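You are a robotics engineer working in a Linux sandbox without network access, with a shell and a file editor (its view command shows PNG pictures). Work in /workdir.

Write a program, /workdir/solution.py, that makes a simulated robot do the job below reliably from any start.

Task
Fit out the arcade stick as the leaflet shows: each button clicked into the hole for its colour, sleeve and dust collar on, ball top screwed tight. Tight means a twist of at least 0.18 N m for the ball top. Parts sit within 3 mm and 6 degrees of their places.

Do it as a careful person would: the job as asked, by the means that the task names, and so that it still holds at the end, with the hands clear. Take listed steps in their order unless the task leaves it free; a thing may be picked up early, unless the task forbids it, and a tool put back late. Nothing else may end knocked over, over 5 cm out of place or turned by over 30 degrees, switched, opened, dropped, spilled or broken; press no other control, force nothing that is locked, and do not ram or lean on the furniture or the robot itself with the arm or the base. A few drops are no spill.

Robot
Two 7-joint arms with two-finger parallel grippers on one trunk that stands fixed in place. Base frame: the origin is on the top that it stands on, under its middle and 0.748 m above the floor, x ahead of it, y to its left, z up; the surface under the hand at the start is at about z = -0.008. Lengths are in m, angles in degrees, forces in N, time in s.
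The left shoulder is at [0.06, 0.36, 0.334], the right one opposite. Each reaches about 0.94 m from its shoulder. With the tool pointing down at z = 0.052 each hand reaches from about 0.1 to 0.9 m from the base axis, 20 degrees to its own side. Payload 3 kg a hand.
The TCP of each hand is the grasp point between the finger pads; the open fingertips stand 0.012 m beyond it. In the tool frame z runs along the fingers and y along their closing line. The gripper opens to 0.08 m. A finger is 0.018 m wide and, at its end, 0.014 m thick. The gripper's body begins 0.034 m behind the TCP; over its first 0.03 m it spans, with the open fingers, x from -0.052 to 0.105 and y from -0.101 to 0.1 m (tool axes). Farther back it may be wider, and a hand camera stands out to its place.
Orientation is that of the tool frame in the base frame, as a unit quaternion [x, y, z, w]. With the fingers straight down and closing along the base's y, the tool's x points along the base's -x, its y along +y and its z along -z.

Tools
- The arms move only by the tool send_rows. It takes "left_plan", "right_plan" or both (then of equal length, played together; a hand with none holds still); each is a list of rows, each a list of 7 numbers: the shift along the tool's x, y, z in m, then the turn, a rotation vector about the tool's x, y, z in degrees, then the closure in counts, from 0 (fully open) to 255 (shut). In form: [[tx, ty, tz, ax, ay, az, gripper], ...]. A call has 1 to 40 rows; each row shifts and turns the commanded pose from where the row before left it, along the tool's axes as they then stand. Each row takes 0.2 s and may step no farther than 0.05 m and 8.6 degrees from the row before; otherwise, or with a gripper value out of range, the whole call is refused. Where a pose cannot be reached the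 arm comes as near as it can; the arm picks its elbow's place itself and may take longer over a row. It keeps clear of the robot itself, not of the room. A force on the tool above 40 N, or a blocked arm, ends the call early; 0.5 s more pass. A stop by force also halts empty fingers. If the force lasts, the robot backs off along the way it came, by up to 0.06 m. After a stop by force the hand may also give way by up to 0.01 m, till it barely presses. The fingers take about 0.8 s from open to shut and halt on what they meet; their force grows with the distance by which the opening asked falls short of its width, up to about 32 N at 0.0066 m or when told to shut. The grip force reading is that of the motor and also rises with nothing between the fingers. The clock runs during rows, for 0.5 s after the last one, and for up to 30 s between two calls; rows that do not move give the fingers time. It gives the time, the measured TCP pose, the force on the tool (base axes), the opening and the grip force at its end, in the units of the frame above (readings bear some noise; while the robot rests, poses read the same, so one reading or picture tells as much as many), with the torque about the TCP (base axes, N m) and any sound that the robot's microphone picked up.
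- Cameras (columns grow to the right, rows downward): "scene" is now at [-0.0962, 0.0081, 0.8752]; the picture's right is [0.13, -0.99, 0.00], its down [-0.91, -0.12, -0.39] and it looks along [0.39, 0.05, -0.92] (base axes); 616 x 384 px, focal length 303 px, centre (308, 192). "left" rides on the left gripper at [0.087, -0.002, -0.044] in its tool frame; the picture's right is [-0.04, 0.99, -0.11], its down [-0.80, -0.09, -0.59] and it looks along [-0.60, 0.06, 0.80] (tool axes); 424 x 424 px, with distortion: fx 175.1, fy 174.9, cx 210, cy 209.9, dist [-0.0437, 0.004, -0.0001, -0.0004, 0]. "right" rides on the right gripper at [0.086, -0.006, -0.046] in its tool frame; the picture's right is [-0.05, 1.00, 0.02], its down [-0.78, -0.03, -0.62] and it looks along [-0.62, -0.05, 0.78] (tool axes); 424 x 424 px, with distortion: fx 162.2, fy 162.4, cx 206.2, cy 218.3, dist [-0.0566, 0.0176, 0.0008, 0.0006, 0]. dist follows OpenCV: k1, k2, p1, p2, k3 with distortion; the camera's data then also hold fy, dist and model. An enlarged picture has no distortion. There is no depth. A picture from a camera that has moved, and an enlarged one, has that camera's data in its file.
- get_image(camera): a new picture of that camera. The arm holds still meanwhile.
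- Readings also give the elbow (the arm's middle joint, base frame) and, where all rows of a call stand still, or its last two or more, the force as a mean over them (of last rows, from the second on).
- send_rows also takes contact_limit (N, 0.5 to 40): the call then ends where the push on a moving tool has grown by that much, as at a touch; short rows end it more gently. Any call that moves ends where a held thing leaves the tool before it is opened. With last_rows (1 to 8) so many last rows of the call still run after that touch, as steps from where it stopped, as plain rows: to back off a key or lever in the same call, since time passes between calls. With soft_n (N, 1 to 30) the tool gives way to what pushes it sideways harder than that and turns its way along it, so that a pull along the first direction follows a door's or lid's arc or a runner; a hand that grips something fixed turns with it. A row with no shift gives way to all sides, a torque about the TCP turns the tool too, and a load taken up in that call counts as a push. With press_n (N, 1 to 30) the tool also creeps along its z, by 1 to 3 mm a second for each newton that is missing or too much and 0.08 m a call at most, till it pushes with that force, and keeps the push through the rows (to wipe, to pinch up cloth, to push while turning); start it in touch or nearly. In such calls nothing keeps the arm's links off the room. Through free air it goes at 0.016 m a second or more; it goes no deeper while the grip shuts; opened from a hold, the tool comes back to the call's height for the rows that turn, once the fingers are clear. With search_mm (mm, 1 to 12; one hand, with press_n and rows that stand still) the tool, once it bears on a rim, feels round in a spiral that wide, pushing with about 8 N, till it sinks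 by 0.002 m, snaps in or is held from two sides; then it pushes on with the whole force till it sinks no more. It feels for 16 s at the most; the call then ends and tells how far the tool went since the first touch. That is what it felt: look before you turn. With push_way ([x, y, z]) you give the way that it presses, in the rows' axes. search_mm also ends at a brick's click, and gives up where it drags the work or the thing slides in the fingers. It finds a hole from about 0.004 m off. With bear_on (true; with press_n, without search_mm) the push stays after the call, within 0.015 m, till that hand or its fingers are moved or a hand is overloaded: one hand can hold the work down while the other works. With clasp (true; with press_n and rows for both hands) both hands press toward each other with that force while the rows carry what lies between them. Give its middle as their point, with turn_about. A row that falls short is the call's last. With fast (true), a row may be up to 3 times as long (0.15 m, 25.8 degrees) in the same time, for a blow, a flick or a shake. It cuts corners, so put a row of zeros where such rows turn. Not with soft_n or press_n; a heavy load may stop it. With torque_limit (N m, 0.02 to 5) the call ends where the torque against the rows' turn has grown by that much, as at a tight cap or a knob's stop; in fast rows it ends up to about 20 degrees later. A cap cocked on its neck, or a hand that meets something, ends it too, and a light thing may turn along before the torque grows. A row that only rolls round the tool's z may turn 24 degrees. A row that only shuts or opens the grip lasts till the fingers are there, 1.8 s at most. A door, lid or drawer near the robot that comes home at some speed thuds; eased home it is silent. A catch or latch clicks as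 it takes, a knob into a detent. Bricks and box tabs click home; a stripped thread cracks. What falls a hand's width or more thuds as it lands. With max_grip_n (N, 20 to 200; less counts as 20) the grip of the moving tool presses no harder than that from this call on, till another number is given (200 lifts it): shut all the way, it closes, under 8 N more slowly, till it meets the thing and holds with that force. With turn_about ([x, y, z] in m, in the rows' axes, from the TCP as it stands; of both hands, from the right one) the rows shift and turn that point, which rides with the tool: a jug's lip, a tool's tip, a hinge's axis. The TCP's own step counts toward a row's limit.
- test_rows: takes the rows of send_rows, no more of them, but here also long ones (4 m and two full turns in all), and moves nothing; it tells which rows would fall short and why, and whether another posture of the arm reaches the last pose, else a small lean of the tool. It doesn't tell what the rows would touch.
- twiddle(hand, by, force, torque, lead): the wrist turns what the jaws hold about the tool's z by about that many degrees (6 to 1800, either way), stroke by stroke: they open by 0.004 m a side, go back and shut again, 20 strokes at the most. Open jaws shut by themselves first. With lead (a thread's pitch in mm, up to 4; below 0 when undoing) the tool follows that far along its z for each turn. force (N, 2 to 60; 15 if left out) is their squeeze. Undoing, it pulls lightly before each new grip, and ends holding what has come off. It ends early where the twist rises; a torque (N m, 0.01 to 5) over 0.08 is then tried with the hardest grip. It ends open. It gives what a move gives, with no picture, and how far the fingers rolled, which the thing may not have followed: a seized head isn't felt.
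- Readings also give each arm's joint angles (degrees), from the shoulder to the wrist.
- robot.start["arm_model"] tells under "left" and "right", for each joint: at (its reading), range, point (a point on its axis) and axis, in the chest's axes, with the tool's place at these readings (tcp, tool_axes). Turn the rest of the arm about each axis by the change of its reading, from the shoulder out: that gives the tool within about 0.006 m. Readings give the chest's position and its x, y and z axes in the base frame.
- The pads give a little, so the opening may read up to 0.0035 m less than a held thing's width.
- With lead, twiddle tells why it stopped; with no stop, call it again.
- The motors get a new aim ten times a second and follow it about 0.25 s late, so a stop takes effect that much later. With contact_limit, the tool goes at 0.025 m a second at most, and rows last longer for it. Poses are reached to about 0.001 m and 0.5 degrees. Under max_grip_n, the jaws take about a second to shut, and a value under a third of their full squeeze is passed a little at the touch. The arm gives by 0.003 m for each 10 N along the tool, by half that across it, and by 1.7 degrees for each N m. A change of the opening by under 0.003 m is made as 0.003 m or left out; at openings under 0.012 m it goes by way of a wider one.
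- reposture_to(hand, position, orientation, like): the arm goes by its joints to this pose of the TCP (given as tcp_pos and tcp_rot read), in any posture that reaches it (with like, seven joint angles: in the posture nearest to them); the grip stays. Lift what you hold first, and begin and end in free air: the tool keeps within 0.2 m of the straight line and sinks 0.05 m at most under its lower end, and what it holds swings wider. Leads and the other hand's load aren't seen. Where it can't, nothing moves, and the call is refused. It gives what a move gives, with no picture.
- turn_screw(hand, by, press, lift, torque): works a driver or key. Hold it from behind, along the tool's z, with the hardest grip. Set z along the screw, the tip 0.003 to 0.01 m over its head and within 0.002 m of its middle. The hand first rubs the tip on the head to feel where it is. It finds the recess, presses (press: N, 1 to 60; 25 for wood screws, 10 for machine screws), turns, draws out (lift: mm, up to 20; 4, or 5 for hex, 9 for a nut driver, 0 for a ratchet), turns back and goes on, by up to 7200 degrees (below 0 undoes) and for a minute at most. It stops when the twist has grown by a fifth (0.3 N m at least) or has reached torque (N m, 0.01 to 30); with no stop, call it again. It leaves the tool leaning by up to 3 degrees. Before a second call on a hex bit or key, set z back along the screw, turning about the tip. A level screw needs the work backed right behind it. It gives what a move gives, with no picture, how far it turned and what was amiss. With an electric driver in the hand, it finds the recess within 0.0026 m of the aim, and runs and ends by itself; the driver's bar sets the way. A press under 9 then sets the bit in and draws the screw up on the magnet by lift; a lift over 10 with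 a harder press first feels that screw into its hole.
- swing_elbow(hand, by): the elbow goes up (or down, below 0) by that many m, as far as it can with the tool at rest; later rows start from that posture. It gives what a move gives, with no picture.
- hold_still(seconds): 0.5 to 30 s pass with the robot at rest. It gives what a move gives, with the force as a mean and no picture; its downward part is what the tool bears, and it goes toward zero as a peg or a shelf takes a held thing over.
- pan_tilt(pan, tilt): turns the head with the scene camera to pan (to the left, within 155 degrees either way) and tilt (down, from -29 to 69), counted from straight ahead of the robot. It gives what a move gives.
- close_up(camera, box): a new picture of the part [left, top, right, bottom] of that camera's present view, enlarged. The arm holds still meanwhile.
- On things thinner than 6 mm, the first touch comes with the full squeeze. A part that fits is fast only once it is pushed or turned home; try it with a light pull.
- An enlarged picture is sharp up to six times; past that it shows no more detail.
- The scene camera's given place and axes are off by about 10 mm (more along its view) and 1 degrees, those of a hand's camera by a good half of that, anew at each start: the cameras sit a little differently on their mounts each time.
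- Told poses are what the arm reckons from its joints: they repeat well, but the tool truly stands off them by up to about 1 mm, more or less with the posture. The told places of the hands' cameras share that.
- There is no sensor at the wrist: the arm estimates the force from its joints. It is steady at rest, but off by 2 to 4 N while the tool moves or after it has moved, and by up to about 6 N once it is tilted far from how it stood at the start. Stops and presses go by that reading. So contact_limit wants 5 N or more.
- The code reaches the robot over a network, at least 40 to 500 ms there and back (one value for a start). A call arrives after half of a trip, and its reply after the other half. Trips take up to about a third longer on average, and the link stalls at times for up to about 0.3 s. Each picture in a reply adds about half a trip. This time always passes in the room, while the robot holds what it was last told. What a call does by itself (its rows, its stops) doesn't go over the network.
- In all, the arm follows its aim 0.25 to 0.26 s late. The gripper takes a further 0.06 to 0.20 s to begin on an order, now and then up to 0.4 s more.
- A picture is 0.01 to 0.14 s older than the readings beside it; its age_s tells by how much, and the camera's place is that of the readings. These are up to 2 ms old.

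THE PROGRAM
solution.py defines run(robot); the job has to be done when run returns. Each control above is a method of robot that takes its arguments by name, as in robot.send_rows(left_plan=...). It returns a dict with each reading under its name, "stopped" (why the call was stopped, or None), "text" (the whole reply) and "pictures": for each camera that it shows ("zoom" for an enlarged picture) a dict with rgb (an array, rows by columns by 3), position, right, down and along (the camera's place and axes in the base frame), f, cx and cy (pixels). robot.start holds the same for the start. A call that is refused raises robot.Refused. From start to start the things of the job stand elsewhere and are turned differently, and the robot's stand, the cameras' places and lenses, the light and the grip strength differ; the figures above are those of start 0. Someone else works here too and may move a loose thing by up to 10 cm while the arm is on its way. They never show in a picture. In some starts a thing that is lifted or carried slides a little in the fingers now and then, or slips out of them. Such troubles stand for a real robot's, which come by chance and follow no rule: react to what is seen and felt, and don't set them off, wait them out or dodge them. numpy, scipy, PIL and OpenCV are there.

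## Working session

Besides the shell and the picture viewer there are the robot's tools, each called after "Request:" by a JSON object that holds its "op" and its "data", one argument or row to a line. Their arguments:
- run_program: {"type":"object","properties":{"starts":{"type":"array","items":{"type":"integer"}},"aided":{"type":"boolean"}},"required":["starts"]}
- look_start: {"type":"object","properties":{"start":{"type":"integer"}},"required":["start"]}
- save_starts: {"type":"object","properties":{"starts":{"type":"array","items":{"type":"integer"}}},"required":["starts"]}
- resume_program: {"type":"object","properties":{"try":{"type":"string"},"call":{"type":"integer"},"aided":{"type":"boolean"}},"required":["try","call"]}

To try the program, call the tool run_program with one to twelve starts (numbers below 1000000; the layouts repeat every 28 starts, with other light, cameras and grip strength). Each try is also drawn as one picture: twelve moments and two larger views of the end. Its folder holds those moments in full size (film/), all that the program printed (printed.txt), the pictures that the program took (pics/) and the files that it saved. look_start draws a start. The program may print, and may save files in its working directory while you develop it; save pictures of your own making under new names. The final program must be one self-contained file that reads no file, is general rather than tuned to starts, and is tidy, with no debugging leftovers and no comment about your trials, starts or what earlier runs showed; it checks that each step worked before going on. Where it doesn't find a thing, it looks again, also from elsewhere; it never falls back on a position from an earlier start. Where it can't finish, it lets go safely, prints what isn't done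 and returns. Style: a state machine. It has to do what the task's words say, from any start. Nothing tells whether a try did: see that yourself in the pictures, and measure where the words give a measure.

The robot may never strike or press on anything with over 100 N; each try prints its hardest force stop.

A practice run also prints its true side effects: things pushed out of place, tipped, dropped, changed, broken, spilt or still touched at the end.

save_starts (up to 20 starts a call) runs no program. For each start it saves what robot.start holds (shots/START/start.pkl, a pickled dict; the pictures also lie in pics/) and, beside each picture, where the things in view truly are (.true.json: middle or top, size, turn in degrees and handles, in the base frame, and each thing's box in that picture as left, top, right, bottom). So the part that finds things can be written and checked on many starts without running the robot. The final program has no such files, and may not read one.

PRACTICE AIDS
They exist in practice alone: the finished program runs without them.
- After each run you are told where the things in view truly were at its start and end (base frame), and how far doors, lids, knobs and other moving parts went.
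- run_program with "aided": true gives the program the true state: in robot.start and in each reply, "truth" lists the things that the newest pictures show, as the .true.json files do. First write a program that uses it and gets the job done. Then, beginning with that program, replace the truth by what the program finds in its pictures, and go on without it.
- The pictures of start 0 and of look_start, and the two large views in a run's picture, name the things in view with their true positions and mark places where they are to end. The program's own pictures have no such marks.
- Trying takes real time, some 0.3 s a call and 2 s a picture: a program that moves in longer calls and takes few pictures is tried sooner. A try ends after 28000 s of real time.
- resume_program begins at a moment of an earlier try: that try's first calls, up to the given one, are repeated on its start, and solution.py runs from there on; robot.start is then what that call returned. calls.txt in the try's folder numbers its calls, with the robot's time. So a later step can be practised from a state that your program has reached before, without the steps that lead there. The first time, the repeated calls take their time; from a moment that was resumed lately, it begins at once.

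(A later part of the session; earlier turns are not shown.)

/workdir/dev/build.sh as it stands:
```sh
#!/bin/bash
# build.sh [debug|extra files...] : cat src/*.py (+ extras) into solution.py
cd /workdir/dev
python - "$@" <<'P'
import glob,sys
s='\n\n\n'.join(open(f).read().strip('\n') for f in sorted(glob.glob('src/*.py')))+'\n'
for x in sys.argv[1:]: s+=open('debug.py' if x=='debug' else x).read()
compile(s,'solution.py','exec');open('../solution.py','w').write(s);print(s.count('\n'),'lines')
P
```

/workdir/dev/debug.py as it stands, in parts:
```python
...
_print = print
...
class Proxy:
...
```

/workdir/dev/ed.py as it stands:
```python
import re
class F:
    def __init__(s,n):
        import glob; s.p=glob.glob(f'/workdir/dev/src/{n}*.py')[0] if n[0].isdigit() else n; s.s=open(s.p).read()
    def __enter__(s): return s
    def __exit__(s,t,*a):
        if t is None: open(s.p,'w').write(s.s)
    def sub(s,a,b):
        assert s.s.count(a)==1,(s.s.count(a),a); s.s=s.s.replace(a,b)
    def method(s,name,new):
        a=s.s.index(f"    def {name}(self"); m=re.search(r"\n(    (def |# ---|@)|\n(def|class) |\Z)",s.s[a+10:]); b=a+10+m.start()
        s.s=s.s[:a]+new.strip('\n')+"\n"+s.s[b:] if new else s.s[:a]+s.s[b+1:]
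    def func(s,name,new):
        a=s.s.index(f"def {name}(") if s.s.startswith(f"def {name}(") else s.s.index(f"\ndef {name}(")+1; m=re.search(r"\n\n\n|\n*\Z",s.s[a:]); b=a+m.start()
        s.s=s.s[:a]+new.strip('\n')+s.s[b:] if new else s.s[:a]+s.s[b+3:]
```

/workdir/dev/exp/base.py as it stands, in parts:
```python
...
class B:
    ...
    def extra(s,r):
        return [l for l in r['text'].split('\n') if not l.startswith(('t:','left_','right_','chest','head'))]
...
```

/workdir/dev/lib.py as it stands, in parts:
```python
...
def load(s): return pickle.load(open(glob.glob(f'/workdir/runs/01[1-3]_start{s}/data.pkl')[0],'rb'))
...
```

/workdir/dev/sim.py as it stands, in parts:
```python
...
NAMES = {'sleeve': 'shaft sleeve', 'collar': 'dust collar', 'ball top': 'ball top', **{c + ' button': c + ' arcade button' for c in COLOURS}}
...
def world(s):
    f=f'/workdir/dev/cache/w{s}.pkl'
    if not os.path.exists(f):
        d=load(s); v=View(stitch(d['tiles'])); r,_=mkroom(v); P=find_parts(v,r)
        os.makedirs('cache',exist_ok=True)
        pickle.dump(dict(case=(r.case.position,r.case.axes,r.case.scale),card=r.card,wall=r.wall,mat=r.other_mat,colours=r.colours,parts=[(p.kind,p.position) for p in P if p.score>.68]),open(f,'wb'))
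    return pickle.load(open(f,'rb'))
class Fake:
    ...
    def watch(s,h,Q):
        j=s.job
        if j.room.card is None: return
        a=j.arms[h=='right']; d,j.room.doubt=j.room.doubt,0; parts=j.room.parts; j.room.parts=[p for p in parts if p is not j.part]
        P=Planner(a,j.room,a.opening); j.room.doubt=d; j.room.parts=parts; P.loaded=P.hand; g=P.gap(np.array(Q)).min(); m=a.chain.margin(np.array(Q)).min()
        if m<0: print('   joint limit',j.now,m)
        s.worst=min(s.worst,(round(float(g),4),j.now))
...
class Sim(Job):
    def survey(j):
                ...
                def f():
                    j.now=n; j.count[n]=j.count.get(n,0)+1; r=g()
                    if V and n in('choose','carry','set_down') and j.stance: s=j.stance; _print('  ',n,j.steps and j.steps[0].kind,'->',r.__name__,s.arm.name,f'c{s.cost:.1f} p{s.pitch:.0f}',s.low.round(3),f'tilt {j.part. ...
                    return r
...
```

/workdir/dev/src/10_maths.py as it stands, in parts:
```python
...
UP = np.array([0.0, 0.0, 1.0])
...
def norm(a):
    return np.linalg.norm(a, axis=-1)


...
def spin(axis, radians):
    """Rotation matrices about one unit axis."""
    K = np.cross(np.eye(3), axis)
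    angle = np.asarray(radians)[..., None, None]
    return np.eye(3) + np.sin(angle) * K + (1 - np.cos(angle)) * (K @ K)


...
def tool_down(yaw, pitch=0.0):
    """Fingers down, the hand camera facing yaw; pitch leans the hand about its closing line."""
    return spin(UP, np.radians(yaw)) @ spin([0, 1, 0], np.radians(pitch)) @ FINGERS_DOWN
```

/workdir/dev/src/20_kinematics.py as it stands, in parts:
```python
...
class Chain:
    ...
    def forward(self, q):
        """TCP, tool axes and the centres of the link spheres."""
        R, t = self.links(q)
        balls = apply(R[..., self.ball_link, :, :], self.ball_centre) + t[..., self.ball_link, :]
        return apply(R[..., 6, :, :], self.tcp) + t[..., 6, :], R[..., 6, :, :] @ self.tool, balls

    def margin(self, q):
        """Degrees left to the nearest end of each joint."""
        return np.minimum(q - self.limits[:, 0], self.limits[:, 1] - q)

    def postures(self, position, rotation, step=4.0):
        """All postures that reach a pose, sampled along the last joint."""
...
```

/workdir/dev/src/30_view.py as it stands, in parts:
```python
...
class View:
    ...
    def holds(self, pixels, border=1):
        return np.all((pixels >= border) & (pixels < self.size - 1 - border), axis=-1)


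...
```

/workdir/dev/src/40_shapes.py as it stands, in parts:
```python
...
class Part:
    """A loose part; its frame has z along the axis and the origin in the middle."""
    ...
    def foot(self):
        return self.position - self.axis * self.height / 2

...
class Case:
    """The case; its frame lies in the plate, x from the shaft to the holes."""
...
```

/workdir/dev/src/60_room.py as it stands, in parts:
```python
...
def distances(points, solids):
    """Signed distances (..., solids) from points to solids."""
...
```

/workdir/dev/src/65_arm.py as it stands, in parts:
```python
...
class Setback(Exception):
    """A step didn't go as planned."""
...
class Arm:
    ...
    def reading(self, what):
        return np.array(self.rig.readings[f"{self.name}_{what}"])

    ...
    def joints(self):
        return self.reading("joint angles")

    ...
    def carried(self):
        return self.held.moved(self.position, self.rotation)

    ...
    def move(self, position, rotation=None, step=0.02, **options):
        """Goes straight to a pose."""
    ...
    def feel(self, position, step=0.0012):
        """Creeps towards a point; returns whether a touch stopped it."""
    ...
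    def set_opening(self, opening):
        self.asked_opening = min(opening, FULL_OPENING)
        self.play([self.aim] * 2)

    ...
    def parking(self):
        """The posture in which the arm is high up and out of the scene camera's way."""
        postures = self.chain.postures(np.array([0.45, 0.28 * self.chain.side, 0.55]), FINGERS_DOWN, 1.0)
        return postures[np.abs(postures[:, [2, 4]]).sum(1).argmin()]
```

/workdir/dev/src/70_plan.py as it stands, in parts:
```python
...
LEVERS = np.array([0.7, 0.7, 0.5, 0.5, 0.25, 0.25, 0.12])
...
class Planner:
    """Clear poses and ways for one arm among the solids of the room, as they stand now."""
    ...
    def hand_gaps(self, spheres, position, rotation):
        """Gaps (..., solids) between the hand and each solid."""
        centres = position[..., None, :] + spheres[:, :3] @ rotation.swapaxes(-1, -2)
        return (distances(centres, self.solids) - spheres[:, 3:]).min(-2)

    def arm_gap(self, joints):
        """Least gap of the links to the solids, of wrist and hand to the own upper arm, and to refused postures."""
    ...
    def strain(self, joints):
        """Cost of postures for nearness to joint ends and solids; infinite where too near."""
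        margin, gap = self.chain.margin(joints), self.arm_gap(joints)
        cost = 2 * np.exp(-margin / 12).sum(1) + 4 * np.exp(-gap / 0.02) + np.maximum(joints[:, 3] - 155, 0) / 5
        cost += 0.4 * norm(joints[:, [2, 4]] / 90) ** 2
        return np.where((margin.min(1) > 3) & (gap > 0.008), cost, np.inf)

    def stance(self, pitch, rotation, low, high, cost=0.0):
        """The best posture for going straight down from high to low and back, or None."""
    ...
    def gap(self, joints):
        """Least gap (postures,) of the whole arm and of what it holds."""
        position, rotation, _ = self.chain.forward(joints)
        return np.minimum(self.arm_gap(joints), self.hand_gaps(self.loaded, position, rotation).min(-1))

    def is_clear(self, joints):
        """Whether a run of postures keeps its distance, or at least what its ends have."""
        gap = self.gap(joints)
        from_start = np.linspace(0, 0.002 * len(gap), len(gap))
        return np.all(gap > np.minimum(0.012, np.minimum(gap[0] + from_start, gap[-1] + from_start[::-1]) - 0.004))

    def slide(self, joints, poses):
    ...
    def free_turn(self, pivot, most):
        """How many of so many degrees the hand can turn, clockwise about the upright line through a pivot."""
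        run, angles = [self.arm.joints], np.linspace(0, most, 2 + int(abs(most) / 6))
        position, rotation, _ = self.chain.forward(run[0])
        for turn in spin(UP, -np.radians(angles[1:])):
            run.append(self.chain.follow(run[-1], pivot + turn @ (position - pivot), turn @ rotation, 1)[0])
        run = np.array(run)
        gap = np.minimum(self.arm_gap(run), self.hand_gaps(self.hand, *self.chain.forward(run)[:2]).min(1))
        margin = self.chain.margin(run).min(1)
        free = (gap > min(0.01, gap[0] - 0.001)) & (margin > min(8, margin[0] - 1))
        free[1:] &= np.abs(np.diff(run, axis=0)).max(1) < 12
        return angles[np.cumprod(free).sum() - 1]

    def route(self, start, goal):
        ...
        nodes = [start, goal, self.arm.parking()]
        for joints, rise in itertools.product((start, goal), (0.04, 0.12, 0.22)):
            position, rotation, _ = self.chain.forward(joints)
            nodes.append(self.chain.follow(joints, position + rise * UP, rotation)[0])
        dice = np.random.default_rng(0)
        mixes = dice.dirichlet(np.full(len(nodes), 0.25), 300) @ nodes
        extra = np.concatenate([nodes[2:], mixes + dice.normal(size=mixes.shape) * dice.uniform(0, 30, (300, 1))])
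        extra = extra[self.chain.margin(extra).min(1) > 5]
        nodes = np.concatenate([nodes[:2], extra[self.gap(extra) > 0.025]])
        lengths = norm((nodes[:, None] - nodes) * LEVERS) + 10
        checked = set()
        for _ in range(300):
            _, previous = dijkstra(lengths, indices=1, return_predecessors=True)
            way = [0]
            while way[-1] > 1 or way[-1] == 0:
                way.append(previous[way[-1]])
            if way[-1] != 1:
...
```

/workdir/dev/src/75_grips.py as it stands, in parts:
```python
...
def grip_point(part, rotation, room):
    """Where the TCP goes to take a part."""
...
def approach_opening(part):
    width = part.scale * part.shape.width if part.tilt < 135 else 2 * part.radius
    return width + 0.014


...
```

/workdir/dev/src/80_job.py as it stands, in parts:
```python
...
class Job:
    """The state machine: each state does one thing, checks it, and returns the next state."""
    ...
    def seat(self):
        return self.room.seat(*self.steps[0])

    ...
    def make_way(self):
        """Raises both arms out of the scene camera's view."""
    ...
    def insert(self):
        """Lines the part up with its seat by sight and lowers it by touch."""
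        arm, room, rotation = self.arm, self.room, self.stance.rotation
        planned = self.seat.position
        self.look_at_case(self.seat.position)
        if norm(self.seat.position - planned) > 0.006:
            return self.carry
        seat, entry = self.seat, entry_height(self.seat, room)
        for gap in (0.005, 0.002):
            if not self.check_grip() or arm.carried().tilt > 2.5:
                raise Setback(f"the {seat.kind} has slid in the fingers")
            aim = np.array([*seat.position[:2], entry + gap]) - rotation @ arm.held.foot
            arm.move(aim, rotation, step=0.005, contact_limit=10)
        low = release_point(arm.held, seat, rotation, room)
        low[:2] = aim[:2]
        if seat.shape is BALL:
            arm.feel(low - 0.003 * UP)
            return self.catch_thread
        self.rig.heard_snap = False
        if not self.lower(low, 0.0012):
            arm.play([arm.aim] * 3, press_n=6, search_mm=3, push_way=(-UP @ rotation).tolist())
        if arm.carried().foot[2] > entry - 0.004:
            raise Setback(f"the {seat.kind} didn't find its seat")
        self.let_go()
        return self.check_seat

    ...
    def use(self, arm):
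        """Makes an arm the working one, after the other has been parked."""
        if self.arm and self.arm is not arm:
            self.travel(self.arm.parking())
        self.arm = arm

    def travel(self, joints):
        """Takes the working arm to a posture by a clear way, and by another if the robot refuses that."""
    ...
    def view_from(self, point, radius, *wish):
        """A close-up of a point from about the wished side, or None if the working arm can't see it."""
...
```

```bash
cd /workdir/dev; export OMP_NUM_THREADS=1 OPENBLAS_NUM_THREADS=1; python3 - <<'E'
from ed import F
with F('70') as f:
    f.method('arm_gap','''
    def arm_gaps(self, joints):
        """Gaps of the links to each solid, of wrist and hand to the own upper arm, and to refused postures."""
        position, rotation, centres = self.chain.forward(joints)
        link, radius = self.chain.ball_link, self.chain.ball_radius
        to_room = (distances(centres[:, link > 1], self.solids) - radius[link > 1, None]).min(1)
        palm = position[:, None] + np.array([(0, -0.07, -0.065), (0, 0.07, -0.065), (0.075, 0, -0.055)]) @ rotation.swapaxes(1, 2)
        outer, reach = np.hstack([centres[:, link > 3], palm]), np.r_[radius[link > 3], [0.04] * 3]
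        to_self = norm(outer[:, :, None] - centres[:, None, link < 3]) - reach[:, None] - radius[link < 3]
        to_refused = np.radians(np.abs(joints[:, None] - self.arm.refused)) @ LEVERS - 0.08
        return np.column_stack([to_room, to_self.min((1, 2)), to_refused])
''')
    f.sub("self.chain.margin(joints), self.arm_gap(joints)","self.chain.margin(joints), self.arm_gaps(joints).min(1)")
    f.method('gap','''
    def gaps(self, joints):
        """All gaps (postures, ...) of the arm, the hand and what it holds."""
        return np.hstack([self.arm_gaps(joints), self.hand_gaps(self.loaded, *self.chain.forward(joints)[:2])])
''')
    f.method('is_clear','''
    def is_clear(self, joints):
        """Whether a run of postures keeps its distance from each thing, or at least what its ends have."""
        gaps = self.gaps(joints)
        return np.all(gaps > np.minimum(0.012, gaps[[0, -1]].min(0) - 0.003))
''')
    f.sub("gap = np.minimum(self.arm_gap(run), self.hand_gaps(self.hand, *self.chain.forward(run)[:2]).min(1))","gap = np.hstack([self.arm_gaps(run), self.hand_gaps(self.hand, *self.chain.forward(run)[:2])]).min(1)")
    f.sub("        nodes = np.concatenate([nodes[:2], extra[self.gap(extra) > 0.025]])","""        gaps = self.gaps(np.concatenate([nodes[:2], extra]))
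        roomy = np.all(gaps[2:] > np.minimum(0.025, gaps[:2].min(0) + 0.005), axis=1)
        nodes = np.concatenate([nodes[:2], extra[roomy]])""")
with F('80') as f:
    f.sub("""        if arm.carried().foot[2] > entry - 0.004:
            raise Setback(f"the {seat.kind} didn't find its seat")""","""            if arm.carried().foot[2] > entry - 0.004:
                raise Setback(f"the {seat.kind} didn't find its seat")""")
with F('65') as f:
    f.sub("        return postures[np.abs(postures[:, [2, 4]]).sum(1).argmin()]","""        elbows = self.chain.forward(postures)[2][:, self.chain.ball_link == 3][:, 1]
        return postures[np.argmin(norm(elbows - (0, 0.32 * self.chain.side, 0.7)) + np.abs(postures[:, 2]) / 5000)]""")
    f.sub("is high up and out of the scene camera's way.","is high up and out of the scene camera's way, its elbow off the wall.")
with F('sim.py') as f:
    f.sub("P.gap(np","P.gaps(np")
E
cat > /tmp/a.py <<'E'
import sys; sys.path.insert(0,'/workdir/dev')
from sim import *
import sim
sim.SAID=[]; pr=sim._print
T=json.load(open('/workdir/shots/10/pics/000_scene.true.json'))['things']
pr([(t['name'][:6],t['centre'],t['size'],t['yaw'],t['foot_top_z']) for t in T if t['name'][:6] in('arcade','yellow')])
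r=Fake(10); j=Sim(r); r.job=j; j.w=world(10); j.s=10; j.count={}; j.now=''
j.make_way(); j.survey(); room=j.room; room.doubt=0
for a in j.arms: pr(a.parking().round(), a.reading('elbow'))
t=T[0]; k=t['size'][0]/.29; room.case=Case(np.array([*t['centre'][:2],t['foot_top_z'][0]+.05*k]),spin(UP,np.radians(t['yaw'])),k); room.case.fitted={h:'red' for h in (0,1,2,3,7)}
room.parts=[Part(kind,k,t['centre']) for t in T for kind in NAMES if NAMES[kind]==t['name']]
p=min(room.parts,key=lambda p:norm(p.position-(.134,.029,0)))
for arm in j.arms:
  P=Planner(arm,room,approach_opening(p),without=p)
  for pitch in (-20,-10,-5,0,5,10,15,20,30):
    o=[]
    for yaw in range(0,360,5):
        R=tool_down(yaw,pitch); g=P.hand_gaps(P.hand,grip_point(p,R,room),R); 
        if g.min()>-0.003:
            Q=arm.chain.postures(grip_point(p,R,room),R,6.); G=P.arm_gaps(Q) if len(Q) else np.zeros((1,1)); b=G.min(1).argmax()
            o.append((round(g.min()*1e3),int(g.argmin()),yaw,round(G[b].min()*1e3),int(G[b].argmin())))
    pr(arm.name,pitch,sorted(o,key=lambda x:-min(x[0],x[3]-6))[:4])
E
python3 /tmp/a.py
```

```text
[('arcade', [0.261, 0.071, 0.042], [0.308, 0.187, 0.089], -90.0, [-0.003, 0.086]), ('yellow', [0.392, 0.217, 0.011], [0.035, 0.035, 0.029], 84.0, [-0.003, 0.026]), ('yellow', [0.124, 0.015, 0.011], [0.035, 0.035, 0.029], -103.0, [-0.003, 0.026]), ('arcade', [0.541, 0.302, 0.126], [0.408, 0.187, 0.258], -88.0, [-0.003, 0.255])]
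[ -8. -28.  14. 114.   6.  94.   5.] [-0.0136  0.3298  0.6509]
[ -8. -28.  14. 114.   6.  94.   5.] [-0.0135 -0.3299  0.6509]
left -20 []
left -10 []
left -5 []
left 0 [(0, 1, 215, 7, 1), (-1, 1, 210, 7, 1), (-2, 1, 205, 7, 1)]
left 5 []
left 10 []
left 15 []
left 20 []
left 30 []
right -20 []
right -10 []
right -5 []
right 0 [(0, 1, 215, 7, 1), (-1, 1, 210, 7, 1), (-2, 1, 205, 7, 1)]
right 5 []
right 10 []
right 15 []
right 20 []
right 30 []
```

```bash
cd /workdir/dev; cat > exp/e26.py <<'E'

def run(robot):
    j = Job(Proxy(robot)); j.make_way(); j.survey(); room=j.room; room.doubt=0.0
    arm=j.arms[1]; j.use(arm)
    for n,(yaw,pitch) in enumerate(((150,0),(100,0),(200,0))):
        v=j.view_from(np.array([0.09,0,0.08]),0.15,yaw,pitch,0.22,65)
        if v: _print(n,v.origin*1e3); pickle.dump(v.picture,open(f'm{n}.pkl','wb'))
    arm.set_opening(0)
    for p,q,R in (((0.11,0,0.1),(0.04,0,0.1),tool_down(180,-25)),((0.08,-0.05,0.035),(0.025,-0.02,0.035),tool_down(150,-30))):
        P=Planner(arm,room,0); p=np.array(p); s=P.stance(0,R,p,p+0.05*UP)
        if not s: _print('no stance'); continue
        j.travel(s.joints); arm.move(p,R,step=0.01)
        t=arm.feel(np.array(q),0.002); _print(t,arm.position*1e3,P.gaps(arm.joints[None]).min()); arm.move(p,R,step=.01); arm.move(p+0.05*UP)
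E
./build.sh debug exp/e26.py
```

```text
1953 lines
```

Request:
{"op": "run_program", "data": {
  "starts": [6],
  "aided": true
}}

```text
start 6: the program ran to its end; ended at 46 s after 32 calls; force stops 0; side effects: none; picture: runs/023_start6/film.png
truly, at the start (base frame, m): arcade stick case middle [0.327, 0.036, 0.037], turned -102.0 degrees; dust collar middle [0.574, -0.076, 0.003], turned 129.0 degrees; red arcade button middle [0.234, -0.204, 0.01], turned -12.0 degrees; yellow arcade button middle [0.493, 0.045, 0.01], turned -59.0 degrees; green arcade button middle [0.179, 0.022, 0.01], turned 6.0 degrees; blue arcade button middle [0.292, 0.222, 0.01], turned -165.0 degrees; green arcade button middle [0.44, -0.222, 0.01], turned -175.0 degrees; blue arcade button middle [0.481, -0.009, 0.01], turned 38.0 degrees; red arcade button middle [0.288, -0.17, 0.01], turned 105.0 degrees; yellow arcade button middle [0.218, 0.272, 0.01], turned -92.0 degrees; ball top middle [0.45, 0.371, 0.013], turned -22.0 degrees; arcade stick leaflet middle [0.599, 0.269, 0.124], turned -95.0 degrees; dust filter middle [0.415, -0.308, 0.001], turned -78.0 degrees; white fan middle [0.402, -0.384, 0.005], turned -95.0 degrees; thumb nut middle [0.443, -0.439, 0.003], turned 51.0 degrees; dust filter middle [0.321, -0.292, 0.001], turned -111.0 degrees
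truly, at the end (base frame, m): arcade stick case middle [0.327, 0.036, 0.037], turned -102.0 degrees; shaft sleeve middle [0.185, 0.24, 0.01], turned -9.0 degrees; dust collar middle [0.574, -0.076, 0.003], turned 129.0 degrees; red arcade button middle [0.234, -0.204, 0.01], turned -12.0 degrees; yellow arcade button middle [0.493, 0.045, 0.01], turned -59.0 degrees; green arcade button middle [0.179, 0.022, 0.01], turned 6.0 degrees; blue arcade button middle [0.292, 0.222, 0.01], turned -165.0 degrees; green arcade button middle [0.44, -0.222, 0.01], turned -175.0 degrees; blue arcade button middle [0.481, -0.009, 0.01], turned 38.0 degrees; yellow arcade button middle [0.218, 0.272, 0.01], turned -92.0 degrees; ball top middle [0.45, 0.371, 0.013], turned -22.0 degrees; dust filter middle [0.238, -0.296, 0.001], turned -87.0 degrees; white fan middle [0.229, -0.374, 0.005], turned -92.0 degrees
0 [262.9 -99.5 177.8]
1 [ 124.6 -196.5  178. ]
2 [277.4  68.3 178.6]
False [ 46.   -0.3 100.7] -0.030094775646924973
no stance
```

```bash
cd /workdir/dev && ls && wc -l src/*.py && cat build.sh
```

```text
ba.py
ba3.pkl
build.sh
cache
debug.py
ed.py
exp
lay.py
lg.sh
lib.py
m0.png
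meas.py
mont.py
resume.sh
sim.py
src
survey.py
t.png
t2.png
t2.py
t3.py
t_card.py
t_find.py
t_kin.py
t_top.py
tile.py
z0.png
   15 src/00_head.py
   42 src/10_maths.py
  106 src/20_kinematics.py
   58 src/30_view.py
  124 src/40_shapes.py
  119 src/50_fit.py
  194 src/55_find.py
   25 src/58_calibrate.py
  107 src/60_room.py
  221 src/65_arm.py
  149 src/70_plan.py
  115 src/75_grips.py
  553 src/80_job.py
 1828 total
#!/bin/bash
# build.sh [debug|extra files...] : cat src/*.py (+ extras) into solution.py
cd /workdir/dev
python - "$@" <<'P'
import glob,sys
s='\n\n\n'.join(open(f).read().strip('\n') for f in sorted(glob.glob('src/*.py')))+'\n'
for x in sys.argv[1:]: s+=open('debug.py' if x=='debug' else x).read()
compile(s,'solution.py','exec');open('../solution.py','w').write(s);print(s.count('\n'),'lines')
P
```

```bash
cd /workdir/dev && cat src/00_head.py src/10_maths.py src/20_kinematics.py src/30_view.py src/40_shapes.py
```

```text
"""Fits out the arcade stick: eight buttons, then sleeve, dust collar and ball top.

The job is a state machine (class Job, at the end). Before it come the tools that it uses:
the arms' kinematics, the fitting of outlines in pictures, a model of the room and a planner.
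"""
import copy
import functools
import itertools
from collections import namedtuple

import cv2
import numpy as np
from scipy.optimize import least_squares
from scipy.sparse.csgraph import dijkstra
from scipy.spatial.transform import Rotation
# ---------------------------------------------------------------- small maths

UP = np.array([0.0, 0.0, 1.0])
FINGERS_DOWN = np.diag([-1.0, 1.0, -1.0])


def dot(a, b):
    return np.sum(a * b, axis=-1)


def norm(a):
    return np.linalg.norm(a, axis=-1)


def unit(a):
    a = np.asarray(a, float)
    return a / np.maximum(norm(a), 1e-12)[..., None]


def wrap(degrees):
    return (degrees + 180.0) % 360.0 - 180.0


def apply(R, v):
    return (R @ np.asarray(v)[..., None])[..., 0]


def spin(axis, radians):
    """Rotation matrices about one unit axis."""
    K = np.cross(np.eye(3), axis)
    angle = np.asarray(radians)[..., None, None]
    return np.eye(3) + np.sin(angle) * K + (1 - np.cos(angle)) * (K @ K)


def angle_between(a, b):
    """Degrees between two orientations."""
    return np.degrees(Rotation.from_matrix(a.T @ b).magnitude())


def tool_down(yaw, pitch=0.0):
    """Fingers down, the hand camera facing yaw; pitch leans the hand about its closing line."""
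    return spin(UP, np.radians(yaw)) @ spin([0, 1, 0], np.radians(pitch)) @ FINGERS_DOWN
# ---------------------------------------------------------------- kinematics


def turn_between(axis, a, b):
    """Angle in radians about the axis that takes a towards b."""
    return np.arctan2(dot(np.cross(a, b), axis), dot(a, b) - dot(a, axis) * dot(b, axis))


def two_turns(first, second, a, b, sign):
    """Angles (s, t) with spin(first, s) spin(second, t) a = b, for square axes; NaN if none."""
    p, q = dot(b, first), dot(a, second)
    with np.errstate(invalid="ignore"):
        r = sign * np.sqrt(dot(a, a) - p * p - q * q)
    mid = p[..., None] * first + q[..., None] * second + r[..., None] * np.cross(first, second)
    return turn_between(first, mid, b), turn_between(second, a, mid)


class Chain:
    """Joint geometry of one arm, with spheres that cover its links."""

    def __init__(self, start, hand):
        model = start["arm_model"][hand]
        chest, axes = np.array(start["chest position"]), np.array(start["chest axes"])
        self.at = np.array(model["at"])
        self.limits = np.array(model["range"])
        self.points = chest + np.array(model["point"]) @ axes
        self.axes = unit(np.array(model["axis"]) @ axes)
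        self.tcp = chest + np.array(model["tcp"]) @ axes
        self.tool = Rotation.from_matrix((np.array(model["tool_axes"]) @ axes).T).as_matrix()
        self.shoulder = self.points[1]
        self.side = np.sign(self.shoulder[1])

        top, elbow, wrist, flange = self.points[[2, 3, 5, 6]]
        upper = unit(top - self.shoulder)
        fore = self.axes[4] * np.sign(self.axes[4] @ (wrist - elbow))
        strut, down = -self.side * self.axes[5], self.tool[:, 2]
        balls = [(1, self.shoulder + s * self.axes[1], 0.062) for s in (-0.075, 0.075)]
        balls += [(2, self.shoulder + s * upper, 0.064) for s in (0.1, 0.17, 0.24)]
        balls += [(3, elbow + s * self.axes[3], 0.06) for s in (-0.06, 0.0, 0.06)]
        balls += [(3, wrist - s * fore, 0.062) for s in (0.32, 0.26, 0.2)]
        balls += [(4, wrist - s * fore + 0.08 * strut, 0.042) for s in (0.16, 0.11, 0.06)]
        balls += [(4, wrist + 0.07 * strut, 0.062), (5, wrist, 0.056)]
        balls += [(5, flange - s * down, 0.052) for s in (0.15, 0.11, 0.07, 0.03)]
        self.ball_link = np.array([b[0] for b in balls])
        self.ball_centre = np.array([b[1] for b in balls])
        self.ball_radius = np.array([b[2] for b in balls])

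    def links(self, q):
        """Rigid motions (R, t) of the seven links for joint angles q (..., 7)."""
        angles = np.radians(np.asarray(q) - self.at)
        R, t, turns, shifts = np.eye(3), np.zeros(3), [], []
        for i in range(7):
            joint = spin(self.axes[i], angles[..., i])
            t = t + apply(R, self.points[i] - apply(joint, self.points[i]))
            R = R @ joint
            turns.append(R)
            shifts.append(t)
        return np.stack(turns, -3), np.stack(shifts, -2)

    def forward(self, q):
        """TCP, tool axes and the centres of the link spheres."""
        R, t = self.links(q)
        balls = apply(R[..., self.ball_link, :, :], self.ball_centre) + t[..., self.ball_link, :]
        return apply(R[..., 6, :, :], self.tcp) + t[..., 6, :], R[..., 6, :, :] @ self.tool, balls

    def margin(self, q):
        """Degrees left to the nearest end of each joint."""
        return np.minimum(q - self.limits[:, 0], self.limits[:, 1] - q)

    def postures(self, position, rotation, step=4.0):
        """All postures that reach a pose, sampled along the last joint."""
        a, s, elbow, wrist = self.axes, self.shoulder, self.points[3], self.points[5]
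        last = np.radians(np.arange(*self.limits[6], step) - self.at[6])
        turn = rotation @ self.tool.T
        R = turn @ spin(a[6], -last)
        flange = position + turn @ (self.points[6] - self.tcp)
        reach = flange + apply(R, wrist - self.points[6]) - s
        u, v = wrist - elbow, s - elbow
        with np.errstate(invalid="ignore"):
            bend = np.arccos((u @ u + v @ v - dot(reach, reach)) / (2 * norm(u) * norm(v)))
        q4 = turn_between(a[3], u, v) - bend
        to_shoulder = elbow + apply(spin(a[3], -q4), v) - wrist
        found = []
        for wrist_sign, shoulder_sign in itertools.product((1, -1), repeat=2):
            q5, q6 = two_turns(a[4], a[5], -apply(R.swapaxes(-1, -2), reach), to_shoulder, wrist_sign)
            S = R @ spin(a[5], -q6) @ spin(a[4], -q5) @ spin(a[3], -q4)
            q1, q2 = two_turns(a[0], a[1], np.broadcast_to(a[2], reach.shape), apply(S, a[2]), shoulder_sign)
            q3 = turn_between(a[2], a[3], apply(spin(a[1], -q2) @ spin(a[0], -q1) @ S, a[3]))
            found.append(np.stack([q1, q2, q3, q4, q5, q6, last], -1))
        middle = self.limits.mean(1)
        q = middle + wrap(np.degrees(np.concatenate(found)) + self.at - middle)
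        return q[np.all(self.margin(q) > 3, axis=1)]

    def follow(self, q, position, rotation, steps=6):
        """Posture that least joint motion leads to from q (..., 7), and the distance left."""
        q = np.array(q, float)
        for share in [1 / n for n in range(steps, 0, -1)] + [1, 1]:
            R, t = self.links(q)
            axes, points = apply(R, self.axes), apply(R, self.points) + t
            tcp = apply(R[..., 6, :, :], self.tcp) + t[..., 6, :]
            miss = rotation @ (R[..., 6, :, :] @ self.tool).swapaxes(-1, -2)
            error = np.concatenate([position - tcp, Rotation.from_matrix(miss).as_rotvec()], -1)
            J = np.concatenate([np.cross(axes, tcp[..., None, :] - points), axes], -1)
            gain = np.linalg.solve(J.swapaxes(-1, -2) @ J + 1e-5 * np.eye(6), error[..., None])
            q = q + share * np.degrees(J @ gain)[..., 0]
        return q, norm(position - self.forward(q)[0])
# ---------------------------------------------------------------- pictures


class View:
    """An undistorted picture with its camera; fix is a correction of the camera's mount."""

    def __init__(self, picture, fix=(0.0,) * 6):
        self.picture = picture
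        self.f = picture["f"]
        self.centre = np.array([picture["cx"], picture["cy"]]) - 0.5
        self.size = np.array(picture["rgb"].shape[1::-1])
        told = np.stack([picture["right"], picture["down"], picture["along"]], 1)
        self.origin = picture["position"] + told @ fix[:3]
        self.axes = told @ Rotation.from_rotvec(fix[3:]).as_matrix()

    def smooth(self):
        return cv2.GaussianBlur(self.picture["rgb"].astype(np.float32), (0, 0), 0.7)

    def project(self, points):
        local = (points - self.origin) @ self.axes
        return self.centre + self.f * local[..., :2] / np.maximum(local[..., 2:], 1e-3)

    def ray(self, pixels):
        flat = (np.asarray(pixels, float) - self.centre) / self.f
        return unit(np.concatenate([flat, np.ones_like(flat[..., :1])], -1) @ self.axes.T)

    def on_level(self, pixels, z):
        ray = self.ray(pixels)
        return self.origin + ray * (z - self.origin[2]) / np.minimum(ray[..., 2:], -1e-3)

    def pixel_size(self, points):
        return np.maximum((points - self.origin) @ self.axes[:, 2], 1e-3) / self.f

    def holds(self, pixels, border=1):
        return np.all((pixels >= border) & (pixels < self.size - 1 - border), axis=-1)


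def stitch(tiles):
    """One picture from enlargements that were taken from one place."""
    f = tiles[0]["f"]
    corners = [(-np.array([t["cx"], t["cy"]]) * f / t["f"], f / t["f"]) for t in tiles]
    low = np.min([corner for corner, _ in corners], 0)
    high = np.max([c + s * np.array(t["rgb"].shape[1::-1]) for (c, s), t in zip(corners, tiles)], 0)
    width, height = (high - low).astype(int)
    rgb = np.full((height, width, 3), 128, np.uint8)
    for (corner, scale), tile in zip(corners, tiles):
        shift = corner - low + (scale - 1) / 2
        place = np.array([[scale, 0, shift[0]], [0, scale, shift[1]]])
        inside = cv2.warpAffine(np.ones(tile["rgb"].shape[:2], np.uint8), place, (width, height)) > 0
        rgb[inside] = cv2.warpAffine(tile["rgb"], place, (width, height), borderMode=cv2.BORDER_REPLICATE)[inside]
    return dict(tiles[0], rgb=rgb, cx=-low[0], cy=-low[1])


def sample(image, pixels):
    """Bilinear values of an image at an array (rows, columns, 2) of pixels."""
    at = pixels.astype(np.float32)
    return cv2.remap(image, at[..., 0], at[..., 1], cv2.INTER_LINEAR, borderMode=cv2.BORDER_REPLICATE)
# ---------------------------------------------------------------- the kit
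# Sizes are nominal; the kit's scale is measured on the case.

HUES = {"red": 357.0, "yellow": 42.0, "green": 130.0, "blue": 219.0, "purple": 271.0}
COLOURS = ("red", "yellow", "green", "blue")

CASE_HALF = np.array([0.145, 0.088])
CASE_HEIGHT = 0.05
CASE_CORNER = 0.014
HOLE_RADIUS = 0.015
FAR_ROW = np.array([(-0.0018, 0.0188, 0), (0.037, 0.0316, 0), (0.077, 0.0316, 0), (0.1148, 0.0206, 0)])
HOLES = np.concatenate([FAR_ROW, FAR_ROW + (-0.005, -0.042, 0)])
STRIPE = np.array([(x, y, 0) for x in (-0.1175, 0.028) for y in (-0.0663, -0.0609)])
SHAFT = np.array([-0.088, 0.0, 0.0])
SHAFT_RADIUS = 0.0045
SHAFT_SHOULDER = 0.026
SHAFT_HEIGHT = 0.034
THREAD_LENGTH = SHAFT_HEIGHT - SHAFT_SHOULDER
THREAD_LEAD = 0.001
BUTTON_BODY = 0.018
UNCLICKED = 0.0013


def circle(radius, count=48):
    angle = (np.arange(count) + 0.5) * 2 * np.pi / count
    return radius * np.stack([np.cos(angle), np.sin(angle), 0 * angle], 1)


class Shape:
    """A body of revolution, made of convex pieces that are given as rings (radius, height).

    rims are the sharp rings on its end faces, rests the tilts other than upright that it can lie at;
    width and grip_height tell the jaws' gap and the TCP's height when it is taken.
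    """

    def __init__(self, pieces, rims, rests, width, grip_height):
        self.rims, self.rests, self.width, self.grip_height = rims, rests, width, grip_height
        self.rings = np.concatenate(pieces)
        self.radius, self.height = self.rings.max(0)
        self.pieces = [np.concatenate([circle(r) + h * UP for r, h in piece]) for piece in pieces]


BUTTON = Shape([[(0.0131, 0), (0.0147, 0.0024), (0.0147, BUTTON_BODY)],
                [(0.0166, BUTTON_BODY), (0.0166, 0.0202), (0.0153, 0.0212)],
                [(0.012, 0.0212), (0.012, 0.0258), (0.006, 0.0273)]],
               rims=[(0.012, 0.0258)], rests=[83, 180], width=0.0332, grip_height=0.0253)
SLEEVE = Shape([[(0.0068, 0), (0.0068, 0.0256)]],
               rims=[(0.0049, 0), (0.0049, 0.0256)], rests=[90], width=0.0136, grip_height=0.0235)
COLLAR = Shape([[(0.019, 0), (0.019, 0.002)], [(0.0108, 0.002), (0.0108, 0.011)]],
               rims=[(0.0072, 0), (0.0072, 0.011), (0.0108, 0.011)], rests=[180], width=0.0216, grip_height=0.016)
BALL = Shape([[(0.0175 * np.sin(a), 0.0153 - 0.0175 * np.cos(a)) for a in np.linspace(0.507, 3.1, 24)]],
             rims=[(0.0033, 0)], rests=[], width=0.035, grip_height=0.019)
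KINDS = {**{f"{colour} button": (BUTTON, colour) for colour in COLOURS},
         "sleeve": (SLEEVE, "dark"), "collar": (COLLAR, "dark"), "ball top": (BALL, "purple")}


class Part:
    """A loose part; its frame has z along the axis and the origin in the middle."""

    least_share = 0.55

    def __init__(self, kind, scale, position, axes=np.eye(3)):
        self.kind, self.scale, self.position, self.axes = kind, scale, np.array(position), axes
        self.shape, self.look = KINDS[kind]
        self.radius, self.height = scale * self.shape.radius, scale * self.shape.height
        self.score = 0.0

    @property
    def axis(self):
        return self.axes[:, 2]

    @property
    def tilt(self):
        return np.degrees(np.arccos(np.clip(self.axis[2], -1, 1)))

    @property
    def foot(self):
        return self.position - self.axis * self.height / 2

    def depth(self):
        """How far its lowest point is under its middle."""
        radius, height = self.scale * self.shape.rings.T
        return np.max(radius * norm(self.axis[:2]) - (height - self.height / 2) * self.axis[2])

    def pieces(self):
        return [(self.foot + self.scale * piece @ self.axes.T, self.look) for piece in self.shape.pieces]

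    def marks(self, eye):
        """The rims that face an eye."""
        rims = [(self.foot + self.scale * (circle(r) + h * UP) @ self.axes.T, h) for r, h in self.shape.rims]
        return [(rim, "rim") for rim, h in rims if unit(eye - rim[0]) @ self.axis * (1 if h else -1) > 0.3]

    def moved(self, shift, turn=np.eye(3)):
        """The same part after a turn about the origin and a shift."""
        return Part(self.kind, self.scale, shift + turn @ self.position, turn @ self.axes)


class Case:
    """The case; its frame lies in the plate, x from the shaft to the holes."""

    least_share = 0.2

    def __init__(self, position, axes, scale):
        self.position, self.axes, self.scale = position, axes, scale
        self.fitted = {}
        self.score = 0.0

    def place(self, nominal):
        return self.position + self.scale * np.asarray(nominal) @ self.axes.T

    def rim(self):
        corners = circle(CASE_CORNER, 24)
        return self.place(corners + np.sign(corners) * [*(CASE_HALF - CASE_CORNER), 0])

    def covers(self, point, border=0.0):
        return np.all(np.abs((point - self.position) @ self.axes)[:2] < self.scale * CASE_HALF + border)

    def pieces(self):
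        return [(self.place(piece + HOLES[index] - BUTTON_BODY * UP), colour)
                for index, colour in self.fitted.items() for piece in BUTTON.pieces[1:]]

    def marks(self, eye):
        holes = [circle(HOLE_RADIUS) + hole for index, hole in enumerate(HOLES) if index not in self.fitted]
        return [(self.rim(), "light"), (self.place(STRIPE), "dark")] + [(self.place(hole), "hole") for hole in holes]
```

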